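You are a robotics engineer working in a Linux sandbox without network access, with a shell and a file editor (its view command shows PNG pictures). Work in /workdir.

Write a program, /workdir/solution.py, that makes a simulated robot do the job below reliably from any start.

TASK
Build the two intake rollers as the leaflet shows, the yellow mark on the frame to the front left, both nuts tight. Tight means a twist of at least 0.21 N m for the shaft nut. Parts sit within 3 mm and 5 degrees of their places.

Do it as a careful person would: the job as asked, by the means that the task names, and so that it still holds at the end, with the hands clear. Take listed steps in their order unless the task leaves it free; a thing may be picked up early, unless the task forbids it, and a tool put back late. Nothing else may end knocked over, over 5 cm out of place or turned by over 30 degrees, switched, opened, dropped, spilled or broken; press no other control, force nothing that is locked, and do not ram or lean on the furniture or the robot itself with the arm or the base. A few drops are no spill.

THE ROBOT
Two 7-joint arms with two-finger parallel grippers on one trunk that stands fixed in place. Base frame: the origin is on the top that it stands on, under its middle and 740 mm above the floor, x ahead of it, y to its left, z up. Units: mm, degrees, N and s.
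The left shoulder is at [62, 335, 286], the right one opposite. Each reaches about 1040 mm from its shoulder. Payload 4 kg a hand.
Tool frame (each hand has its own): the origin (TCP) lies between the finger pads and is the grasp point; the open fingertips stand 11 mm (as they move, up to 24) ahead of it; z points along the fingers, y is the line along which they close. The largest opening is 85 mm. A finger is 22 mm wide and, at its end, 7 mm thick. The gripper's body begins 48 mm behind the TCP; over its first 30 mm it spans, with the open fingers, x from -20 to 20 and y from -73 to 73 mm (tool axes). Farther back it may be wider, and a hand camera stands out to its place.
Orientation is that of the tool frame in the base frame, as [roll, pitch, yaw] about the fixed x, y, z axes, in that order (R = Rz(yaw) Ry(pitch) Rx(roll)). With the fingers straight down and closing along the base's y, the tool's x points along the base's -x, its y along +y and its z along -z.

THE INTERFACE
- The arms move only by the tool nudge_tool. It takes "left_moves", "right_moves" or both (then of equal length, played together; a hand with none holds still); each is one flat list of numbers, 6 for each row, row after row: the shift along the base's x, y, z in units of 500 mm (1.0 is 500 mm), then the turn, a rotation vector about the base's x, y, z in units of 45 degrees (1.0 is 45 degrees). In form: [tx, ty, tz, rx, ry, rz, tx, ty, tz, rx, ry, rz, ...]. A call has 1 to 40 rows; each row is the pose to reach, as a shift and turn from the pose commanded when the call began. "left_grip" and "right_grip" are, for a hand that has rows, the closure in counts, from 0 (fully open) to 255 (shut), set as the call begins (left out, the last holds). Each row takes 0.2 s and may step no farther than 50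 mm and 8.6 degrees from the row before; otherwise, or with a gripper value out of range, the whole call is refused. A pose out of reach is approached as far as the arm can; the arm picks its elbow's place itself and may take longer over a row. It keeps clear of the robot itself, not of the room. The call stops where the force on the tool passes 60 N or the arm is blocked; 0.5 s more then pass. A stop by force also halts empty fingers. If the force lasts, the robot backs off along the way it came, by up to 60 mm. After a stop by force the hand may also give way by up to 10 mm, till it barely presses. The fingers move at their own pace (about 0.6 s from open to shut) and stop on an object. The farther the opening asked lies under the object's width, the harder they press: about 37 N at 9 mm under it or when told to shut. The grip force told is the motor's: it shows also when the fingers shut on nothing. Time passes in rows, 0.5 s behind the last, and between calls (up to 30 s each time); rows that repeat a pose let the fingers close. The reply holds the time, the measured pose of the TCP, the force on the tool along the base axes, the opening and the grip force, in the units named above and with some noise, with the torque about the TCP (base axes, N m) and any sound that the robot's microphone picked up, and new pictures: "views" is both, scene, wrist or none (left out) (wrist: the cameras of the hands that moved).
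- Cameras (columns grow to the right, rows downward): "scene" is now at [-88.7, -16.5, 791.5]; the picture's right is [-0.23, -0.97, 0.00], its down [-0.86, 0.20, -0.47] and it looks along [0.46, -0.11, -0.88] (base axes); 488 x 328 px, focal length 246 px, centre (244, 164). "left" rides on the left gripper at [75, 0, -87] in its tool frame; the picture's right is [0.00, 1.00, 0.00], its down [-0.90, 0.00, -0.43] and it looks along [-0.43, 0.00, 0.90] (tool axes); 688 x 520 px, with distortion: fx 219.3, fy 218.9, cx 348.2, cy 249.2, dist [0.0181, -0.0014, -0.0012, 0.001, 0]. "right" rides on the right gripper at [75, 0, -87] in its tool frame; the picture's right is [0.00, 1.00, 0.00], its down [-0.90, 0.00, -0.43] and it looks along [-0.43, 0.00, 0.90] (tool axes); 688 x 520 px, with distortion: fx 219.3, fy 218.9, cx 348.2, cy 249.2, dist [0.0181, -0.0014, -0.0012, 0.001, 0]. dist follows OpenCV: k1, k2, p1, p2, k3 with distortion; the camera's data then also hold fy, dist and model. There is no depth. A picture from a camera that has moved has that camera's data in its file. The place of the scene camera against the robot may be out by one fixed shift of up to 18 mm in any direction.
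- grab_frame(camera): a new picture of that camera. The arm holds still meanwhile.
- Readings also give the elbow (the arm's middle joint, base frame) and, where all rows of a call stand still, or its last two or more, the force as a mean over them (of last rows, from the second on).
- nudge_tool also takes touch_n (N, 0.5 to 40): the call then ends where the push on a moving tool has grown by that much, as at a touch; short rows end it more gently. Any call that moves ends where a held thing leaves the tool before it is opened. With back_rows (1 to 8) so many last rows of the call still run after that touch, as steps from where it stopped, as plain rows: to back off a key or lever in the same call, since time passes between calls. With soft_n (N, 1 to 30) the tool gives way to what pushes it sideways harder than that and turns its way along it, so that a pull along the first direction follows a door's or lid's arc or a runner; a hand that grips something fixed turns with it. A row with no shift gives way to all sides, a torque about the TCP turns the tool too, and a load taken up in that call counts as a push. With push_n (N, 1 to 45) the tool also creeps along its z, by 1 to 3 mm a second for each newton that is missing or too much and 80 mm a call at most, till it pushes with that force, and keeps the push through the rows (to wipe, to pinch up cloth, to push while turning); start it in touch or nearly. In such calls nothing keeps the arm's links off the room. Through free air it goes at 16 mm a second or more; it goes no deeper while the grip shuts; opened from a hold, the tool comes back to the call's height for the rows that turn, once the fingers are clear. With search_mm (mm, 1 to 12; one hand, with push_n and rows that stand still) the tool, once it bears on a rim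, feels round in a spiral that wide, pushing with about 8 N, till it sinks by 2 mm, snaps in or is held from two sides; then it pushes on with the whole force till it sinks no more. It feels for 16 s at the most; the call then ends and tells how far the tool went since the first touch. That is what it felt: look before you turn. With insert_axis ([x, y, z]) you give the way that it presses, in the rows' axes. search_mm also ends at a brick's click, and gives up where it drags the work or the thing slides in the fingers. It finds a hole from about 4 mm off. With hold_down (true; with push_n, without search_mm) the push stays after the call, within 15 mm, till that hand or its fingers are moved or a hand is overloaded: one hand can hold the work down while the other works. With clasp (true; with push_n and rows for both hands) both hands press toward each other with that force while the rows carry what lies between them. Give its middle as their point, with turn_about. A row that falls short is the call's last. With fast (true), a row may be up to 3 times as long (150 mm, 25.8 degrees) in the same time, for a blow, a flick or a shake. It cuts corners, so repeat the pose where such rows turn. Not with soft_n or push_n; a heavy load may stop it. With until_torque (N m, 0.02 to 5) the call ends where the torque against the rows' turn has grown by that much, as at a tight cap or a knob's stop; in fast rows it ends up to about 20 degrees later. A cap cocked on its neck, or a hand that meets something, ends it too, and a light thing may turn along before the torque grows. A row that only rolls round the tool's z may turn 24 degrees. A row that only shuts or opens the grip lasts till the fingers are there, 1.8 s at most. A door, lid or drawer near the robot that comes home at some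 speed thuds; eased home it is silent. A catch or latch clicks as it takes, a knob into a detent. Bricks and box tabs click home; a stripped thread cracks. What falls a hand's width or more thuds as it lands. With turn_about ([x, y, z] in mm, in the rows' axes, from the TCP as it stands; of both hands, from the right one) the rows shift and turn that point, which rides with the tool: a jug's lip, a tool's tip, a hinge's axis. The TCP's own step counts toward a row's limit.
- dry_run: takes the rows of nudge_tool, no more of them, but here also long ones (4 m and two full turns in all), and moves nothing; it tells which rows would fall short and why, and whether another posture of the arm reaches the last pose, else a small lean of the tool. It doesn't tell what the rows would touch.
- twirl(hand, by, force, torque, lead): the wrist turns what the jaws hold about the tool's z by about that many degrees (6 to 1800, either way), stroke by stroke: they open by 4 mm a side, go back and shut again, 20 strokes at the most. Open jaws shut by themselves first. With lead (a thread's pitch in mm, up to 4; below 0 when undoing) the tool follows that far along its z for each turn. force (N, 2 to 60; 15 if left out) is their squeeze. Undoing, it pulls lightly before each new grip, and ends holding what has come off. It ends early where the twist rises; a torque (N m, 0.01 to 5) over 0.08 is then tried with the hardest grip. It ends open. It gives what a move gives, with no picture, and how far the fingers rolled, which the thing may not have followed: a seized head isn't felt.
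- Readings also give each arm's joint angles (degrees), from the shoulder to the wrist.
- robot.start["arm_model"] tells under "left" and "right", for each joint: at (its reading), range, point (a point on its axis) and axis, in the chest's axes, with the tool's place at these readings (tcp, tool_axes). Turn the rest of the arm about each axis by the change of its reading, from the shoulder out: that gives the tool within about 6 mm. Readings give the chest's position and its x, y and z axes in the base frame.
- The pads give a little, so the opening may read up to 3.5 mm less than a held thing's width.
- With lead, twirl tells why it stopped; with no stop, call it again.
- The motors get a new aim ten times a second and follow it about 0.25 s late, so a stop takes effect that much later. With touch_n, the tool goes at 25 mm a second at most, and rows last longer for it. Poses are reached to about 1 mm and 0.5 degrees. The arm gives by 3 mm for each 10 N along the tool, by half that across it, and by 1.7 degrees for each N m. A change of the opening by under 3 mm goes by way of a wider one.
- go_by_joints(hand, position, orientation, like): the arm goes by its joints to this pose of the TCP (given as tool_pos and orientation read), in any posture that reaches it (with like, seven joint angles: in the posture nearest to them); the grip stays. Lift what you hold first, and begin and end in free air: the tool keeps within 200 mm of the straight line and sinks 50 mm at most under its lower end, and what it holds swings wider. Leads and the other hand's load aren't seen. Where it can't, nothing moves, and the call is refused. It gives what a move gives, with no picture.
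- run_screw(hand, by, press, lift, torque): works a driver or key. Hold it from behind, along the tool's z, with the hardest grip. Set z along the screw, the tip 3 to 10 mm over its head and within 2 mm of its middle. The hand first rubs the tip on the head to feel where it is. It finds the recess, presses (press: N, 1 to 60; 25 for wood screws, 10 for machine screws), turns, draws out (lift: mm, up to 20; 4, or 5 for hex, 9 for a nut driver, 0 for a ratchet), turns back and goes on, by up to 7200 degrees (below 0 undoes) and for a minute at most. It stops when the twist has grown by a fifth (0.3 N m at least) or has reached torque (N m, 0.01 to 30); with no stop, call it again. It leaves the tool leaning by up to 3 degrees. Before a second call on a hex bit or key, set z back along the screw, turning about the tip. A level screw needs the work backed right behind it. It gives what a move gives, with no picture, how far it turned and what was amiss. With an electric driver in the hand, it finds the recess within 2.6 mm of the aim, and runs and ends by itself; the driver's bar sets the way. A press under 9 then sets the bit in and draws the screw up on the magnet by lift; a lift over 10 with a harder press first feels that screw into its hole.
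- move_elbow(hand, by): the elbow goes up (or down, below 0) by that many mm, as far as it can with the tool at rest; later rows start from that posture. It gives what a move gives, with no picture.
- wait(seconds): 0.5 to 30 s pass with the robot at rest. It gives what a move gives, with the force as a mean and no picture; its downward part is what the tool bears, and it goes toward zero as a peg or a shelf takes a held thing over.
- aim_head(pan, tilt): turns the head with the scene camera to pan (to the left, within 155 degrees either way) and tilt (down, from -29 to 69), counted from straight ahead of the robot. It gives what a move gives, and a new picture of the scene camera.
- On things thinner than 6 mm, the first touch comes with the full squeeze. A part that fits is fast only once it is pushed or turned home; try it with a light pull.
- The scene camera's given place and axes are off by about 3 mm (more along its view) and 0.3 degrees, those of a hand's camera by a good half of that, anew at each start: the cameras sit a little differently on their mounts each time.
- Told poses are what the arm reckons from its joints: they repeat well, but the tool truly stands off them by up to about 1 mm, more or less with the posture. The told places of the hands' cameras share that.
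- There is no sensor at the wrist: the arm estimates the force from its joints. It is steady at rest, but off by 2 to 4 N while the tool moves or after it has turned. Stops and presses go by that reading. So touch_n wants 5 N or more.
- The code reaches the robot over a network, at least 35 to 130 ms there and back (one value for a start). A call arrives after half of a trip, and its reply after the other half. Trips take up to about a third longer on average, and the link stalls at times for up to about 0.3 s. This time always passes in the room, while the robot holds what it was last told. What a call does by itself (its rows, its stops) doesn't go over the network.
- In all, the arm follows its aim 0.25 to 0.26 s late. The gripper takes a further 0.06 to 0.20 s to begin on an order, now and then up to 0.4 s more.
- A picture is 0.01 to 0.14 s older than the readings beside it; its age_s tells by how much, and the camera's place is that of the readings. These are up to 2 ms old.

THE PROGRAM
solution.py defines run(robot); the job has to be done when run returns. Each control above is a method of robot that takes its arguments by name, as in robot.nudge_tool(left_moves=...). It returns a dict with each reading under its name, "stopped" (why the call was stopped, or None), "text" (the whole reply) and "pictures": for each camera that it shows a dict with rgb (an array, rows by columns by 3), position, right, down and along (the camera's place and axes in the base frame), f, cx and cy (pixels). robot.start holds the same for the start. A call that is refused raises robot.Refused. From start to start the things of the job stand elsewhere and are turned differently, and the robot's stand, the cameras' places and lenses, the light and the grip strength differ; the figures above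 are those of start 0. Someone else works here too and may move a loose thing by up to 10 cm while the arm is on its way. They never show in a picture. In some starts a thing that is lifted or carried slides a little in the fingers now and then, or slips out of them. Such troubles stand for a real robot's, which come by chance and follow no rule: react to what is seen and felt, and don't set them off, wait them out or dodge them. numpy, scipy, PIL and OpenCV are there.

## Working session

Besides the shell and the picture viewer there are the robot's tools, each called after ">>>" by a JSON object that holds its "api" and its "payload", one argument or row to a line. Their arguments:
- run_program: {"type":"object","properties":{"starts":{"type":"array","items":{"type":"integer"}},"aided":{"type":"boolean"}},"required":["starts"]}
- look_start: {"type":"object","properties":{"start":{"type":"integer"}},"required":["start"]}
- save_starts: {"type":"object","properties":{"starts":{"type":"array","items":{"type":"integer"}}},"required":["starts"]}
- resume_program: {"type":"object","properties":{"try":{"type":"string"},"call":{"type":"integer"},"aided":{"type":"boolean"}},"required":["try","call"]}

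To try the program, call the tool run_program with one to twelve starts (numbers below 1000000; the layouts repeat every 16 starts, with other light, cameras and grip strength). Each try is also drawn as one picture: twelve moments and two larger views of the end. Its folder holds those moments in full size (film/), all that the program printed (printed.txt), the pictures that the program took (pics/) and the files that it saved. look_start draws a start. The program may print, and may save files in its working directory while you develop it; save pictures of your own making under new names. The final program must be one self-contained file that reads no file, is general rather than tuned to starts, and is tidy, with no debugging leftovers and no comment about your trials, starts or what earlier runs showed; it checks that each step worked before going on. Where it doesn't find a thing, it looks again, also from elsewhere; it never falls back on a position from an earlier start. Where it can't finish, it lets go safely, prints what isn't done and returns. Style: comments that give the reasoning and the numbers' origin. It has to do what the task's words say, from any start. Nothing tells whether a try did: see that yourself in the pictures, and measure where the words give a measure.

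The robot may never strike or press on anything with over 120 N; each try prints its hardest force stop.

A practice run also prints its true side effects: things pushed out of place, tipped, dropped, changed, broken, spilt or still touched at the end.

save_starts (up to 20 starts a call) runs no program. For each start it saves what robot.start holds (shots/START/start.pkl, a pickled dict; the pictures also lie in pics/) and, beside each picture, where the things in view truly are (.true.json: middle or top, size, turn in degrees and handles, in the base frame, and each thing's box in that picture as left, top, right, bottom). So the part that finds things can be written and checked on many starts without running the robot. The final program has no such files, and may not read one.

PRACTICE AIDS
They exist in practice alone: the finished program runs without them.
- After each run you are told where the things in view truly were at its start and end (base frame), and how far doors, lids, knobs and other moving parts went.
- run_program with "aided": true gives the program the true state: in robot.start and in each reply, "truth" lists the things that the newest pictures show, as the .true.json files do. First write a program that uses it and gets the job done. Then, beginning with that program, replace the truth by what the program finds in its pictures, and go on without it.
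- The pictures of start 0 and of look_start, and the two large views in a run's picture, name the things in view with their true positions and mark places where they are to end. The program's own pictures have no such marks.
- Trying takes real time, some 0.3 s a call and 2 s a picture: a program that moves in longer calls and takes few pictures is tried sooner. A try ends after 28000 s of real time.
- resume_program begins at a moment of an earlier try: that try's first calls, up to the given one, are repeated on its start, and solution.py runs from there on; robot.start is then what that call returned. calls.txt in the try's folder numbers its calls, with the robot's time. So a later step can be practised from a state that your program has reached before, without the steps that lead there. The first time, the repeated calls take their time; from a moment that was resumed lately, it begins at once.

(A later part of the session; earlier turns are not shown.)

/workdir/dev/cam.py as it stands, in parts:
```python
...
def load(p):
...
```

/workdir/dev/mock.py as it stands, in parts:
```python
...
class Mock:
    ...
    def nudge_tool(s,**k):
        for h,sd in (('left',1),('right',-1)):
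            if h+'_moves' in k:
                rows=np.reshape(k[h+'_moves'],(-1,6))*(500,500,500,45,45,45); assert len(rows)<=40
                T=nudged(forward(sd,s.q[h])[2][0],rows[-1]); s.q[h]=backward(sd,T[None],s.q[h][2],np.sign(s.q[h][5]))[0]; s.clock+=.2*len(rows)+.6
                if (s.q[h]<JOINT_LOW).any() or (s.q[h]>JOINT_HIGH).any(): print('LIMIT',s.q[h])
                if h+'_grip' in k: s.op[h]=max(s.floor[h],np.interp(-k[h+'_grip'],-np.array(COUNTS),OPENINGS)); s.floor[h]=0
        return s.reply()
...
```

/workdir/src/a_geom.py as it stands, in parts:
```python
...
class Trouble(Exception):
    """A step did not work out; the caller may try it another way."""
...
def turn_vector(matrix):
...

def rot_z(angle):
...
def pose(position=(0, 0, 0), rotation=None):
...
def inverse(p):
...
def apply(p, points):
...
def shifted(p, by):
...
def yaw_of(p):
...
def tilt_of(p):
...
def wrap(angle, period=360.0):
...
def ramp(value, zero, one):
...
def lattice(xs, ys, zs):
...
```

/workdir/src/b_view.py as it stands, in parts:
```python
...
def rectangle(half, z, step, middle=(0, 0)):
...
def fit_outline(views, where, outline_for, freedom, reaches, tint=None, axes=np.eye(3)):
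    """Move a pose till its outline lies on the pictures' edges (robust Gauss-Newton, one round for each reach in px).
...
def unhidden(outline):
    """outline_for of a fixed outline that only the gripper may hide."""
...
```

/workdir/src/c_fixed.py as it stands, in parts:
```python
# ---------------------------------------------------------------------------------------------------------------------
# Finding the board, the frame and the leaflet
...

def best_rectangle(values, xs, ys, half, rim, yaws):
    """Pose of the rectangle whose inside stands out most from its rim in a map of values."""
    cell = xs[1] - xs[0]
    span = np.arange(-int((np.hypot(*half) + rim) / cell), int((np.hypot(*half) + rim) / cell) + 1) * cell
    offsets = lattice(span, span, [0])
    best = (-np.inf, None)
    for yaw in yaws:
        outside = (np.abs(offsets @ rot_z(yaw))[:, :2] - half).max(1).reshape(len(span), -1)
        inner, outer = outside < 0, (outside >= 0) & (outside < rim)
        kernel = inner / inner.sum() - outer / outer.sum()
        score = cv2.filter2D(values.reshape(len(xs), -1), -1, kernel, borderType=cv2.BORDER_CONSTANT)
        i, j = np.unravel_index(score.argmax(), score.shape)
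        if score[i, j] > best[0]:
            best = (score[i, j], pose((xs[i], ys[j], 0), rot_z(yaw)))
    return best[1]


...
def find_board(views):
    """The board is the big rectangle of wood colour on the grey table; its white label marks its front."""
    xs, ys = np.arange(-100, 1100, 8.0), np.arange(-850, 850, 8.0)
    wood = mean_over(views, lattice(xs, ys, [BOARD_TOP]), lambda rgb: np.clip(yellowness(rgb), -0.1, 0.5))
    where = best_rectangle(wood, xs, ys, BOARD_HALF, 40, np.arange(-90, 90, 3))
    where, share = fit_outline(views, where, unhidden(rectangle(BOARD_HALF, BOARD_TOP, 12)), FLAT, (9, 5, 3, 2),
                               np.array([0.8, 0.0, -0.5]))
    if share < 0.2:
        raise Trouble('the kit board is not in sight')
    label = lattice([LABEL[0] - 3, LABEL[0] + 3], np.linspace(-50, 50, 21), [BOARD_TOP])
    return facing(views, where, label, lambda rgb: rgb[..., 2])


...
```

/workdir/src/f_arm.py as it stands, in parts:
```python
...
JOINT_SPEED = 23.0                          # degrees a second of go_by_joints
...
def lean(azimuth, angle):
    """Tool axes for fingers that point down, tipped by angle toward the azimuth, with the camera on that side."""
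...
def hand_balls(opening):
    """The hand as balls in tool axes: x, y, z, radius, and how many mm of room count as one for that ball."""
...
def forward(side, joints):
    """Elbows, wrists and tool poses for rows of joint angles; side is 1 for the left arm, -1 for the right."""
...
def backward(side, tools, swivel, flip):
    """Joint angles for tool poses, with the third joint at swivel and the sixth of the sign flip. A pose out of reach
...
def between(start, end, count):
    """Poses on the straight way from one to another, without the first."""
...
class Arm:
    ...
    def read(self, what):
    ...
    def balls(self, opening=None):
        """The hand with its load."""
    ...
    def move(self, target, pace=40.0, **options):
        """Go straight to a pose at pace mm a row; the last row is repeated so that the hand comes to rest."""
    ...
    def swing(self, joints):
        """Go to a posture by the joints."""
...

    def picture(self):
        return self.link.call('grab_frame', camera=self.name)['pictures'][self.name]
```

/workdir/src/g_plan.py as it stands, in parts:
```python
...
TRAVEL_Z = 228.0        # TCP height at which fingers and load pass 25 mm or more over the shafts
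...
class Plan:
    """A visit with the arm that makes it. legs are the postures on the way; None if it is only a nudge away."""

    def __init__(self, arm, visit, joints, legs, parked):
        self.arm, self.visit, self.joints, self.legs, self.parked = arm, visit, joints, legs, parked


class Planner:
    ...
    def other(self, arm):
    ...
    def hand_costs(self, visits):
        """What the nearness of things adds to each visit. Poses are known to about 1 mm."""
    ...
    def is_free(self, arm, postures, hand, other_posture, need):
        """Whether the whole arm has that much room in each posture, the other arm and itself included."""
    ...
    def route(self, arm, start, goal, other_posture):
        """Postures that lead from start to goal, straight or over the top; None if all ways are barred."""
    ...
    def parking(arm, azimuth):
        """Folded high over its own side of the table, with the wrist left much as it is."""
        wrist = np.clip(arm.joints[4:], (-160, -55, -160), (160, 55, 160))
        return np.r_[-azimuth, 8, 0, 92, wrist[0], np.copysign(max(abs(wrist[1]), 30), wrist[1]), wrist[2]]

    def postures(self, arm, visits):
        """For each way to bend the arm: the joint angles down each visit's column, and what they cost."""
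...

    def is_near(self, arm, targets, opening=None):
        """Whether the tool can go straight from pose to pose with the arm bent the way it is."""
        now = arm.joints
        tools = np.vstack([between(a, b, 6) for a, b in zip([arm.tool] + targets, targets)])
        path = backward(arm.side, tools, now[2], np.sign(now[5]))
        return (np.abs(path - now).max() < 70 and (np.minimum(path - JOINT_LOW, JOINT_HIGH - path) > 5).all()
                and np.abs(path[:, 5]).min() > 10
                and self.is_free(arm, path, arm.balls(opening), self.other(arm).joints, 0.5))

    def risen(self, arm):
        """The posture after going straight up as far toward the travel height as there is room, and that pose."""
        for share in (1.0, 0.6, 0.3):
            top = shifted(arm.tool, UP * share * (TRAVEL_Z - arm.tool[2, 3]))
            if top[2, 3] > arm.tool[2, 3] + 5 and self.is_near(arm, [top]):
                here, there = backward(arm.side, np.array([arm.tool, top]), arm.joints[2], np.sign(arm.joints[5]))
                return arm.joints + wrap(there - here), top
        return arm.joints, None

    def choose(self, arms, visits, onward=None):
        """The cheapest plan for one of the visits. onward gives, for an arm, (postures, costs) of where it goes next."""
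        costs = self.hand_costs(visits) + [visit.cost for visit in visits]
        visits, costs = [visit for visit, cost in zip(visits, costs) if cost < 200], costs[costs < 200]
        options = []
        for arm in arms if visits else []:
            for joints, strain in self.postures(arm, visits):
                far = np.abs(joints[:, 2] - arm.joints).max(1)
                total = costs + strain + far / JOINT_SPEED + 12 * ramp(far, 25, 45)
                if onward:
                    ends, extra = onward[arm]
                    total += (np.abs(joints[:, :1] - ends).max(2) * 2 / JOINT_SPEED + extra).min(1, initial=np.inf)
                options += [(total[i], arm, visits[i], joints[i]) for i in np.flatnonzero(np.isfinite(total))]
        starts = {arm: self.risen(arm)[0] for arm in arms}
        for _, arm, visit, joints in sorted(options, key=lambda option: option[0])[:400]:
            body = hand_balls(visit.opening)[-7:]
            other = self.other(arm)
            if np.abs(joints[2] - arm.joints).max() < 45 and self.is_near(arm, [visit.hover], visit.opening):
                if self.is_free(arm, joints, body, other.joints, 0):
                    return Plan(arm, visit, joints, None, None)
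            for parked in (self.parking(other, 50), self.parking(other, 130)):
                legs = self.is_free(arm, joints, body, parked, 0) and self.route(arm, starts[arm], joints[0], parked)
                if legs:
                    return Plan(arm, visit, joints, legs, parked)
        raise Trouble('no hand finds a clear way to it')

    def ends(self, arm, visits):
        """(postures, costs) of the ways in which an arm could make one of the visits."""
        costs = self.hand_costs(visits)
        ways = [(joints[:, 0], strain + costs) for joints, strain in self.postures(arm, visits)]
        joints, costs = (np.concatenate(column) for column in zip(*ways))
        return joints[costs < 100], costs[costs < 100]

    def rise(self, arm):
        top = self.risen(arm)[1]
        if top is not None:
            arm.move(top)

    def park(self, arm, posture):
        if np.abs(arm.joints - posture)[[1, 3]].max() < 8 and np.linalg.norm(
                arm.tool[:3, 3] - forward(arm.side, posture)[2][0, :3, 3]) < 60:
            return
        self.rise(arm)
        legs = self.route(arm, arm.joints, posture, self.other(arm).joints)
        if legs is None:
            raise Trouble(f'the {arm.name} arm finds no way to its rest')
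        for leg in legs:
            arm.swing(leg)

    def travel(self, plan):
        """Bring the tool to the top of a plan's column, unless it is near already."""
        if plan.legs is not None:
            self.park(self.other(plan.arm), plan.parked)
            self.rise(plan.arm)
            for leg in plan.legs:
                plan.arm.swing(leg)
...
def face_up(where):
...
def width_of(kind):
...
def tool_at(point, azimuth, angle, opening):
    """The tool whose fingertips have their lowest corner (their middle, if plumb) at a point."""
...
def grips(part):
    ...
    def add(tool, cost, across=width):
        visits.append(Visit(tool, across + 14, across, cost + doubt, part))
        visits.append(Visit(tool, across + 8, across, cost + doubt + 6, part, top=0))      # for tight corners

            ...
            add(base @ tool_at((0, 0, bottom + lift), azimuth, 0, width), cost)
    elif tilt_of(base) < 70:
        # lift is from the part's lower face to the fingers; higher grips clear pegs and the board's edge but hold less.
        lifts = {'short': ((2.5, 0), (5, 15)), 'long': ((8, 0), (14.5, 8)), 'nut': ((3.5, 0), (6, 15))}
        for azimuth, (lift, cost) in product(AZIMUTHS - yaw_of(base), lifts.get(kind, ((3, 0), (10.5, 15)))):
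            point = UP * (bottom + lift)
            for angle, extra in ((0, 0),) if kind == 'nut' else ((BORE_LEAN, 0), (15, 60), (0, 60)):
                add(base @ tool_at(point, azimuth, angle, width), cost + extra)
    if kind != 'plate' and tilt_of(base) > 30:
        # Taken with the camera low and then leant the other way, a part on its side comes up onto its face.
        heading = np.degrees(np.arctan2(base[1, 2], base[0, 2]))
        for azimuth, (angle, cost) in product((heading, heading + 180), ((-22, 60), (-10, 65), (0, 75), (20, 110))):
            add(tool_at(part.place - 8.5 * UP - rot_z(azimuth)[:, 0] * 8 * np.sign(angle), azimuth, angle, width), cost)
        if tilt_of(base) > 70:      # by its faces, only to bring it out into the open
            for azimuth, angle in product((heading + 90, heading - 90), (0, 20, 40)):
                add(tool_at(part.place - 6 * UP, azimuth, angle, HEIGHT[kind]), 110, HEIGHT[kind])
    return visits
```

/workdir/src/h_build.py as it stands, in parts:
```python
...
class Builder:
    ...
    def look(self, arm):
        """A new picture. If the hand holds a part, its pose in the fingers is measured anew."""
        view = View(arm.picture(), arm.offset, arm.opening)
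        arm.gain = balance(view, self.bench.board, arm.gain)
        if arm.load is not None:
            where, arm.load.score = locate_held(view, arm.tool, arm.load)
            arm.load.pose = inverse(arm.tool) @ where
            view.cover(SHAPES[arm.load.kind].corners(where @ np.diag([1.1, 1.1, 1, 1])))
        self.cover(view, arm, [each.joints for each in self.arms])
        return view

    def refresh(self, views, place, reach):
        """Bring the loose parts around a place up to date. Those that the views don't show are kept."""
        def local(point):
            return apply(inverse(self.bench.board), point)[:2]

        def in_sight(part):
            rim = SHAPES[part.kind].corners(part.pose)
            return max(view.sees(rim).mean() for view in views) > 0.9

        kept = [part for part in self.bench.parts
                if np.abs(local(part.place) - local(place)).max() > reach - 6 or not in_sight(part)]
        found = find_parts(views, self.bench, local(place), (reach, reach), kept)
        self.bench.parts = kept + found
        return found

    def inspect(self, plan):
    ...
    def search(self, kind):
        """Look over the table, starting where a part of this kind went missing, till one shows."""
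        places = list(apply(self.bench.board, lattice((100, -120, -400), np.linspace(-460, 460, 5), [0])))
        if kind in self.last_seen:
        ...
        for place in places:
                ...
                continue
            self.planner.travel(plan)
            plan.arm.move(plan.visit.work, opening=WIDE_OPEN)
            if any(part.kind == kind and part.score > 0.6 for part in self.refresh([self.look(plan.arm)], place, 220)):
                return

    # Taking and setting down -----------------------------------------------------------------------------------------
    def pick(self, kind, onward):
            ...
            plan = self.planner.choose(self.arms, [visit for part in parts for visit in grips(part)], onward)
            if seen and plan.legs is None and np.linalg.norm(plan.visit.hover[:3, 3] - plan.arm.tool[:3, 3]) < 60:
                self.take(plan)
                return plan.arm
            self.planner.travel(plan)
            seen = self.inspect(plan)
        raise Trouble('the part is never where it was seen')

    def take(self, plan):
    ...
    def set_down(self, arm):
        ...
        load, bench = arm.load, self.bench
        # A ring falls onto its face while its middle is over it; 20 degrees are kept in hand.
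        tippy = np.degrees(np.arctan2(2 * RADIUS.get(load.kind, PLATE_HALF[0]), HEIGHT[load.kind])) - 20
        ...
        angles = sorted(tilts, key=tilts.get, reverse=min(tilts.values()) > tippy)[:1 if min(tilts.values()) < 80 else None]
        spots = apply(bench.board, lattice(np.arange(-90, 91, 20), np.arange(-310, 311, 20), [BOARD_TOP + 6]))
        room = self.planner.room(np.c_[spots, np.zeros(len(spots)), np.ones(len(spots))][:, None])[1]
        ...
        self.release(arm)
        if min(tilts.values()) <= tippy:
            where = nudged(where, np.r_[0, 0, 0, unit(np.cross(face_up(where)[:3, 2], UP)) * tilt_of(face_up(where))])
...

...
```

```bash
cd /workdir/dev; sed -i 's/; s.floor\[h\]=0$//; s/print(.   TROUBLE.,e,b.bench.stacks,.*/print("   TROUBLE",e,[len(x) for x in b.bench.stacks],[(p.place.round(),round(tilt_of(p.pose))) for p in b.bench.parts if p.kind==sum(STEPS,())[sum(map(len,b.bench.stacks))]])/' mock.py; cat > mk.sh <<'E'
#!/bin/bash
cd /workdir/dev; export OMP_NUM_THREADS=1 OPENBLAS_NUM_THREADS=1
python3 mock.py "range(0,8)" > /tmp/m0 2>&1 & python3 mock.py "range(8,16)" > /tmp/m1 2>&1; wait; cat /tmp/m0 /tmp/m1 | sed 's/\. / /g; s/\.\]/]/g; s/  */ /g'
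E
chmod +x mk.sh; ./mk.sh
```

```text
start 0
 TROUBLE no hand finds a clear way to it [6, 6] [(array([437., 145., 12]), 45)]
 clock 358 swings 19 cpu 19
start 1
 take long [570 99 24] 0 right cost 8.0 2 [ 23 67 -0 52 -40 71 114]
 take short [349 257 6] 0 left cost 6.0 5 [ 35 58 35 97 -25 74 -156]
 take long [331 300 11] 90 right cost 65.0 0 [ 41 76 -70 60 -111 -70 -6]
 clock 405 swings 17 cpu 23
start 2
 take short [450 213 18] 0 right cost 0.0 10 [ 71 62 -0 67 -133 -57 68]
 take short [ 674 -110 12] 41 right cost 6.0 0 [ 12 71 -35 40 -143 -82 138]
 take short [ 560 -322 11] 90 right cost 110.0 0 [-22 55 -0 89 -45 60 141]
 take short [ 503 -101 23] 90 left cost 65.0 0 [ 39 59 0 60 -10 64 -65]
 clock 466 swings 36 cpu 22
start 3
 take short [570 152 18] 0 right cost 6.0 15 [ 27 65 -0 59 -46 58 106]
 clock 372 swings 13 cpu 22
start 4
 take green [804 53 16] 17 right cost 6.0 0 [ 28 71 -0 42 4 39 -34]
 take short [ 141 -255 11] 90 left cost 116.0 9 [ 63 52 0 99 105 -38 -46]
 take short [ 300 -116 23] 90 right cost 60.0 0 [ 24 38 -0 120 -28 39 -29]
 take long [ 141 -294 13] 0 left cost 6.0 0 [ 64 61 0 71 134 -59 -60]
 clock 478 swings 32 cpu 23
start 5
 take orange [611 83 21] 0 right cost 6.0 0 [ 21 74 -0 39 -38 78 112]
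 clock 403 swings 19 cpu 23
start 6
 take short [ 314 -243 18] 0 left cost 6.0 6 [ 49 67 0 54 143 -75 -57]
 take orange [ 151 -301 10] 0 left cost 6.0 0 [ 64 63 0 68 135 -60 -61]
 take short [565 -46 18] 0 right cost 6.0 4 [ 12 67 -0 56 -33 81 132]
 clock 375 swings 16 cpu 23
start 7
 take short [555 286 18] 0 left cost 6.0 5 [ 20 64 0 62 23 85 -149]
 clock 385 swings 18 cpu 23
start 8
 take short [676 -26 6] 0 left cost 0.0 17 [ 21 62 -35 84 95 48 -108]
 clock 386 swings 18 cpu 21
start 9
 take short [ 325 -318 18] 0 left cost 6.0 0 [ 51 71 0 45 140 -71 -71]
 take short [ 455 -300 11] 90 right cost 110.0 0 [-20 42 -35 116 42 35 87]
 take short [ 343 -158 23] 90 left cost 60.0 0 [70 59 0 64 19 70 47]
 clock 415 swings 14 cpu 23
start 10
 take short [589 306 6] 0 left cost 6.0 0 [ 14 72 0 44 -160 -96 30]
 clock 407 swings 25 cpu 22
start 11
 take short [695 -62 11] 90 right cost 116.0 0 [ 23 69 -0 40 -0 71 109]
 take short [626 124 23] 90 right cost 60.0 0 [ 45 59 -0 64 21 41 127]
 clock 459 swings 29 cpu 22
start 12
 take short [ 234 -349 11] 90 left cost 110.0 0 [ 59 66 0 60 131 -58 -70]
 take short [626 125 23] 90 right cost 60.0 0 [ 47 62 -0 58 23 49 114]
 take short [ 540 -214 11] 90 right cost 110.0 0 [ 14 45 -0 96 -0 39 117]
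 take short [ 357 -144 23] 90 left cost 60.0 0 [69 58 0 67 20 69 48]
 clock 484 swings 25 cpu 24
start 13
 clock 373 swings 14 cpu 23
start 14
 take short [395 313 11] 90 right cost 66.0 0 [72 70 -0 42 24 65 94]
 clock 415 swings 19 cpu 21
start 15
 clock 395 swings 18 cpu 23
```

```bash
cd /workdir; python3 - <<'E'
s=open('src/g_plan.py').read()
a=s.index("    if kind != 'plate' and tilt_of(base) > 30:")
s=s[:a]+'''    if kind != 'plate' and tilt_of(base) > 30:
        # Taken with the camera low and then leant the other way, a part on its side comes up onto its face. Where there
        # is no room for that, any grip will do to bring it out into the open, even one by its faces.
        heading = np.degrees(np.arctan2(base[1, 2], base[0, 2]))
        for quarter, angle in product((0, 180, 90, 270) if tilt_of(base) > 70 else (0, 180), (-22, -10, 0, 20, 40)):
            across, ahead = HEIGHT[kind] if quarter % 180 else width, rot_z(heading + quarter)[:, 0]
            for aside, under in product((0, -5, 5), (8.5, 5.5)):
                tool = tool_at(part.place - under * UP + ahead * (aside - 7 * np.sign(angle)), heading + quarter, angle, across)
                tilt = min(release_tilts(inverse(tool) @ part.pose).values())
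                add(tool, (55 + tilt / 2 if tilt < falls_upright(kind) else 110) + abs(aside) + 2 * (8.5 - under), across)
    return visits


def release_tilts(held):
    """For each lean at which the hand can work at the board, how far a held part's bore is then from plumb."""
    return {angle: tilt_of(face_up(pose(rotation=lean(0, angle)) @ held)) for angle in range(-10, 63, 6)}


def falls_upright(kind):
    """A ring let go at a tilt falls onto its face while its middle is over that; 20 degrees are kept in hand."""
    return np.degrees(np.arctan2(width_of(kind), HEIGHT[kind])) - 20


'''
s=s.replace("cost + doubt + 6, part, top=0","cost + doubt + 14, part, top=0")
s=s.replace('''        tools = np.vstack([between(a, b, 6) for a, b in zip([arm.tool] + targets, targets)])
''','''        tools = np.vstack([between(a, b, 4 + int(np.linalg.norm((b - a)[:3, 3]) / 10))
                           for a, b in zip([arm.tool] + targets, targets)])
''')
s=s.replace('''    """A visit with the arm that makes it. legs are the postures on the way; None if it is only a nudge away."""

    def __init__(self, arm, visit, joints, legs, parked):
        self.arm, self.visit, self.joints, self.legs, self.parked = arm, visit, joints, legs, parked
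''','''    """A visit with the arm that makes it, its joints down the column, and where the other arm is parked meanwhile.
    The way there holds tool poses to go to straight, and postures to go to by the joints."""

    def __init__(self, arm, visit, joints, way, parked):
        self.arm, self.visit, self.joints, self.way, self.parked = arm, visit, joints, way, parked
''')
s=s.replace("def is_near(self, arm, targets, opening=None):","def is_near(self, arm, targets, opening=None, parked=None, need=1.0):")
s=s.replace("arm.balls(opening), self.other(arm).joints, 0.5))","arm.balls(opening), self.other(arm).joints if parked is None else parked, need))")
a=s.index("    def risen(self"); b=s.index("    def ends(self")
s=s[:a]+'''    def risen(self, arm):
        """The way straight up toward the travel height as far as there is room, and the posture at its end."""
        for share in (1.0, 0.6, 0.3):
            top = shifted(arm.tool, UP * share * (TRAVEL_Z - arm.tool[2, 3]))
            if top[2, 3] > arm.tool[2, 3] + 5 and self.is_near(arm, [top], need=-2):
                here, there = backward(arm.side, np.array([arm.tool, top]), arm.joints[2], np.sign(arm.joints[5]))
                return [top], arm.joints + wrap(there - here)
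        return [], arm.joints

    def choose(self, arms, visits, onward=None):
        """The cheapest plan for one of the visits. onward gives, for an arm, (postures, costs) of where it goes next."""
        costs = self.hand_costs(visits) + [visit.cost for visit in visits]
        visits, costs = [visit for visit, cost in zip(visits, costs) if cost < 250], costs[costs < 250]
        options = []
        for arm in arms if visits else []:
            for joints, strain in self.postures(arm, visits):
                far = np.abs(joints[:, 2] - arm.joints).max(1)
                total = costs + strain + far / JOINT_SPEED + 8 * ramp(far, 20, 35)
                if onward:      # a long carry counts double: a part that slips on the way may be lost
                    ends, extra = onward[arm]
                    total += (np.abs(joints[:, :1] - ends).max(2) * 2 / JOINT_SPEED + extra).min(1, initial=np.inf)
                options += [(total[i], arm, visits[i], joints[i]) for i in np.flatnonzero(np.isfinite(total))]
        risen = {arm: self.risen(arm) for arm in arms}
        for _, arm, visit, joints in sorted(options, key=lambda option: option[0])[:400]:
            for parked in (self.parking(self.other(arm), 50), self.parking(self.other(arm), 130)):
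                if self.is_free(arm, joints, hand_balls(visit.opening)[-7:], parked, 0):
                    way = self.way_to(arm, visit, joints, parked, *risen[arm])
                    if way is not None:
                        return Plan(arm, visit, joints, way, parked)
        raise Trouble('no hand finds a clear way to it')

    def way_to(self, arm, visit, joints, parked, rise, start):
        """Nothing if the hand is over the visit already; else up and across, straight if the posture changes little."""
        if np.linalg.norm((visit.hover - arm.tool)[:3, 3]) < 40 and np.abs(joints[2] - arm.joints).max() < 45:
            if self.is_near(arm, [visit.hover], visit.opening, parked):
                return []
        change = np.abs(joints[0] - start)
        if change.max() < 45 and change[2] < 20 and self.is_near(arm, rise + [visit.top], None, parked, 3):
            return rise + [visit.top]
        legs = self.route(arm, start, joints[0], parked)
        return legs and rise + legs

'''+s[b:]
a=s.index("    def rise(self"); b=s.index("# ------",a)
s=s[:a]+'''    def park(self, arm, posture):
        if np.abs(arm.joints - posture)[[1, 3]].max() < 8 and np.linalg.norm(
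                arm.tool[:3, 3] - forward(arm.side, posture)[2][0, :3, 3]) < 70:
            return
        rise, start = self.risen(arm)
        legs = self.route(arm, start, posture, self.other(arm).joints)
        if legs is None:
            raise Trouble(f'the {arm.name} arm finds no way to its rest')
        arm.follow(rise + legs)

    def travel(self, plan):
        self.park(self.other(plan.arm), plan.parked)
        log('travel', plan.arm.name, plan.visit.work[:3, 3], 'cost', plan.visit.cost, self.hand_costs([plan.visit]), [w.ndim for w in plan.way], plan.joints[0].round(), plan.joints[-1].round())  # DEV
        plan.arm.follow(plan.way)


'''+s[b:]
s=s.replace("np.r_[-azimuth, 8, 0, 92,","np.r_[-azimuth, 15, 0, 85,")
open('src/g_plan.py','w').write(s)

s=open('src/f_arm.py').read()
s=s.replace('''    def picture(self):''','''    def follow(self, way):
        for stop in way:
            if stop.shape == (4, 4):
                self.move(stop)
            else:
                self.swing(stop)

    def picture(self):''')
open('src/f_arm.py','w').write(s)

s=open('src/h_build.py').read()
s=s.replace("if seen and plan.legs is None and np.linalg.norm(plan.visit.hover[:3, 3] - plan.arm.tool[:3, 3]) < 60:\n                self.take(plan)\n                return plan.arm\n            self.planner.travel(plan)\n","self.planner.travel(plan)\n            if seen and not plan.way:\n                self.take(plan)\n                return plan.arm\n")
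a=s.index("        # A ring falls onto its face"); b=s.index("        spots = apply(bench.board, lattice(np.arange(-90")
s=s[:a]+'''        tilts = release_tilts(load.pose)
        upright = min(tilts.values()) < falls_upright(load.kind) + 8
        goal = min(tilts.values()) if upright else max(tilts.values())
        angles = [angle for angle, tilt in tilts.items() if abs(tilt - goal) < 3]
'''+s[b:]
s=s.replace("if min(tilts.values()) <= tippy:","if upright:")
s=s.replace('''        kept = [part for part in self.bench.parts
''','''        # Each posture of an arm has its own error of about 1 mm, so the board's edge is taken from these views too.
        edge = rectangle(BOARD_HALF, BOARD_TOP, 6)
        edge = edge[np.linalg.norm(edge[:, :2] - local(place), axis=1) < 200]
        board, share = fit_outline(views, self.bench.board, unhidden(edge), SLIDE, (3, 2), WOOD_EDGE)
        log('board', (board - self.bench.board)[:2, 3], share)  # DEV
        if share > 0.4:
            self.bench.board = board
        kept = [part for part in self.bench.parts
''')
s=s.replace('''        self.bench.parts = kept + found
''','''        self.bench.parts = kept + found
        log('found', [(p.kind, p.place, tilt_of(p.pose), yaw_of(p.pose) % 60, p.dbg) for p in found])  # DEV
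''')
s=s.replace('''            arm.load.pose = inverse(arm.tool) @ where
''','''            log('held', arm.load.kind, apply(inverse(arm.tool), where[:3, 3]), 'moved', where[:3, 3] - apply(arm.tool, arm.load.place), turn_vector(where[:3, :3] @ (arm.tool @ arm.load.pose)[:3, :3].T), arm.load.score)  # DEV
            arm.load.pose = inverse(arm.tool) @ where
''')
open('src/h_build.py','w').write(s)
s=open('src/c_fixed.py').read()
s=s.replace("""FLAT, (9, 5, 3, 2),
                               np.array([0.8, 0.0, -0.5]))""","FLAT, (9, 5, 3, 2), WOOD_EDGE)")
s=s.replace("def best_rectangle(","WOOD_EDGE = np.array([0.8, 0.0, -0.5])      # the mix of R, G, B that falls from the board's top to all around it\n\n\ndef best_rectangle(",1)
open('src/c_fixed.py','w').write(s)
E
dev/mk.sh
```

```text
start 0
 take short [437 145 12] 45 right cost 61.499999999999964 0 [ 42 57 -0 70 -24 56 108]
 take long [ 500 -262 11] 90 right cost 77.99999999999999 0 [16 52 -0 84 12 64 22]
 clock 473 swings 33 cpu 24
start 1
 take long [570 99 24] 0 right cost 8.0 2 [ 23 67 -0 52 -40 71 114]
 take long [331 300 11] 90 right cost 58.000000000000014 5 [ 32 74 -70 77 -104 -53 -15]
 clock 425 swings 19 cpu 22
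start 2
 TROUBLE the left arm finds no way to its rest [4, 3] [(array([ 377., -175., 21]), 0)]
 clock 259 swings 22 cpu 15
start 3
 take short [570 152 18] 0 right cost 14.0 15 [ 27 65 -0 59 -46 58 106]
 clock 401 swings 25 cpu 21
start 4
 take short [ 141 -255 11] 90 left cost 110.0 1 [ 72 50 0 91 -36 34 -90]
 take short [ 300 -116 23] 90 right cost 57.99999999999992 0 [ 22 36 -0 124 -36 35 -32]
 take long [ 141 -294 13] 0 left cost 14.0 0 [ 64 61 0 71 134 -59 -60]
 clock 484 swings 34 cpu 24
start 5
 clock 422 swings 28 cpu 22
start 6
 take orange [ 151 -301 10] 0 left cost 14.0 0 [ 64 63 0 68 135 -60 -61]
 clock 405 swings 24 cpu 22
start 7
 clock 392 swings 19 cpu 23
start 8
 take short [676 -26 6] 0 right cost 15.0 2 [ 20 61 -35 85 -88 -54 65]
 clock 363 swings 11 cpu 22
start 9
 take short [ 455 -300 11] 90 right cost 110.0 0 [ -7 45 -0 102 -18 50 151]
 take short [ 343 -158 23] 90 left cost 57.999999999999986 0 [70 59 0 64 19 70 47]
 clock 452 swings 27 cpu 24
start 10
 take short [589 306 6] 0 left cost 14.0 0 [ 14 72 0 44 -160 -96 30]
 clock 420 swings 26 cpu 21
start 11
 TROUBLE the right arm finds no way to its rest [5, 5] []
 clock 304 swings 17 cpu 17
start 12
 take short [ 234 -349 11] 90 right cost 95.0 0 [-55 52 -35 123 13 49 141]
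 take short [ 540 -214 11] 90 right cost 110.0 0 [ 3 52 -0 83 -18 59 139]
 take short [626 125 23] 90 right cost 58.00000000000004 0 [ 45 60 -0 63 21 42 127]
 clock 485 swings 31 cpu 25
start 13
 clock 416 swings 28 cpu 23
start 14
 take short [395 313 11] 90 right cost 72.00000000000001 0 [72 70 -0 42 24 65 94]
 clock 418 swings 19 cpu 22
start 15
 clock 400 swings 20 cpu 22
```

```bash
cd /workdir && ls && wc -l src/* dev/*
```

```text
dev
pics
runs
shots
solution.py
src
start0
     123 src/a_geom.py
     202 src/b_view.py
     128 src/c_fixed.py
      87 src/d_shape.py
     344 src/e_bench.py
     204 src/f_arm.py
     274 src/g_plan.py
     315 src/h_build.py
      49 dev/B.pkl
       6 dev/W.pkl
    5200 dev/a.png
    8787 dev/b.png
      78 dev/base.py
    6377 dev/c.png
      26 dev/cam.py
      14 dev/data.py
      24 dev/lib.py
       2 dev/log.sh
       3 dev/mk.sh
      59 dev/mock.py
      17 dev/mont.py
    6941 dev/ov0.png
    7564 dev/ov1.png
       8 dev/ov2.py
      15 dev/overview.py
      18 dev/t1.py
      26 dev/t2.py
      20 dev/t3.py
      20 dev/t4.py
      37 dev/t5.py
      21 dev/t6.py
   36989 total
```

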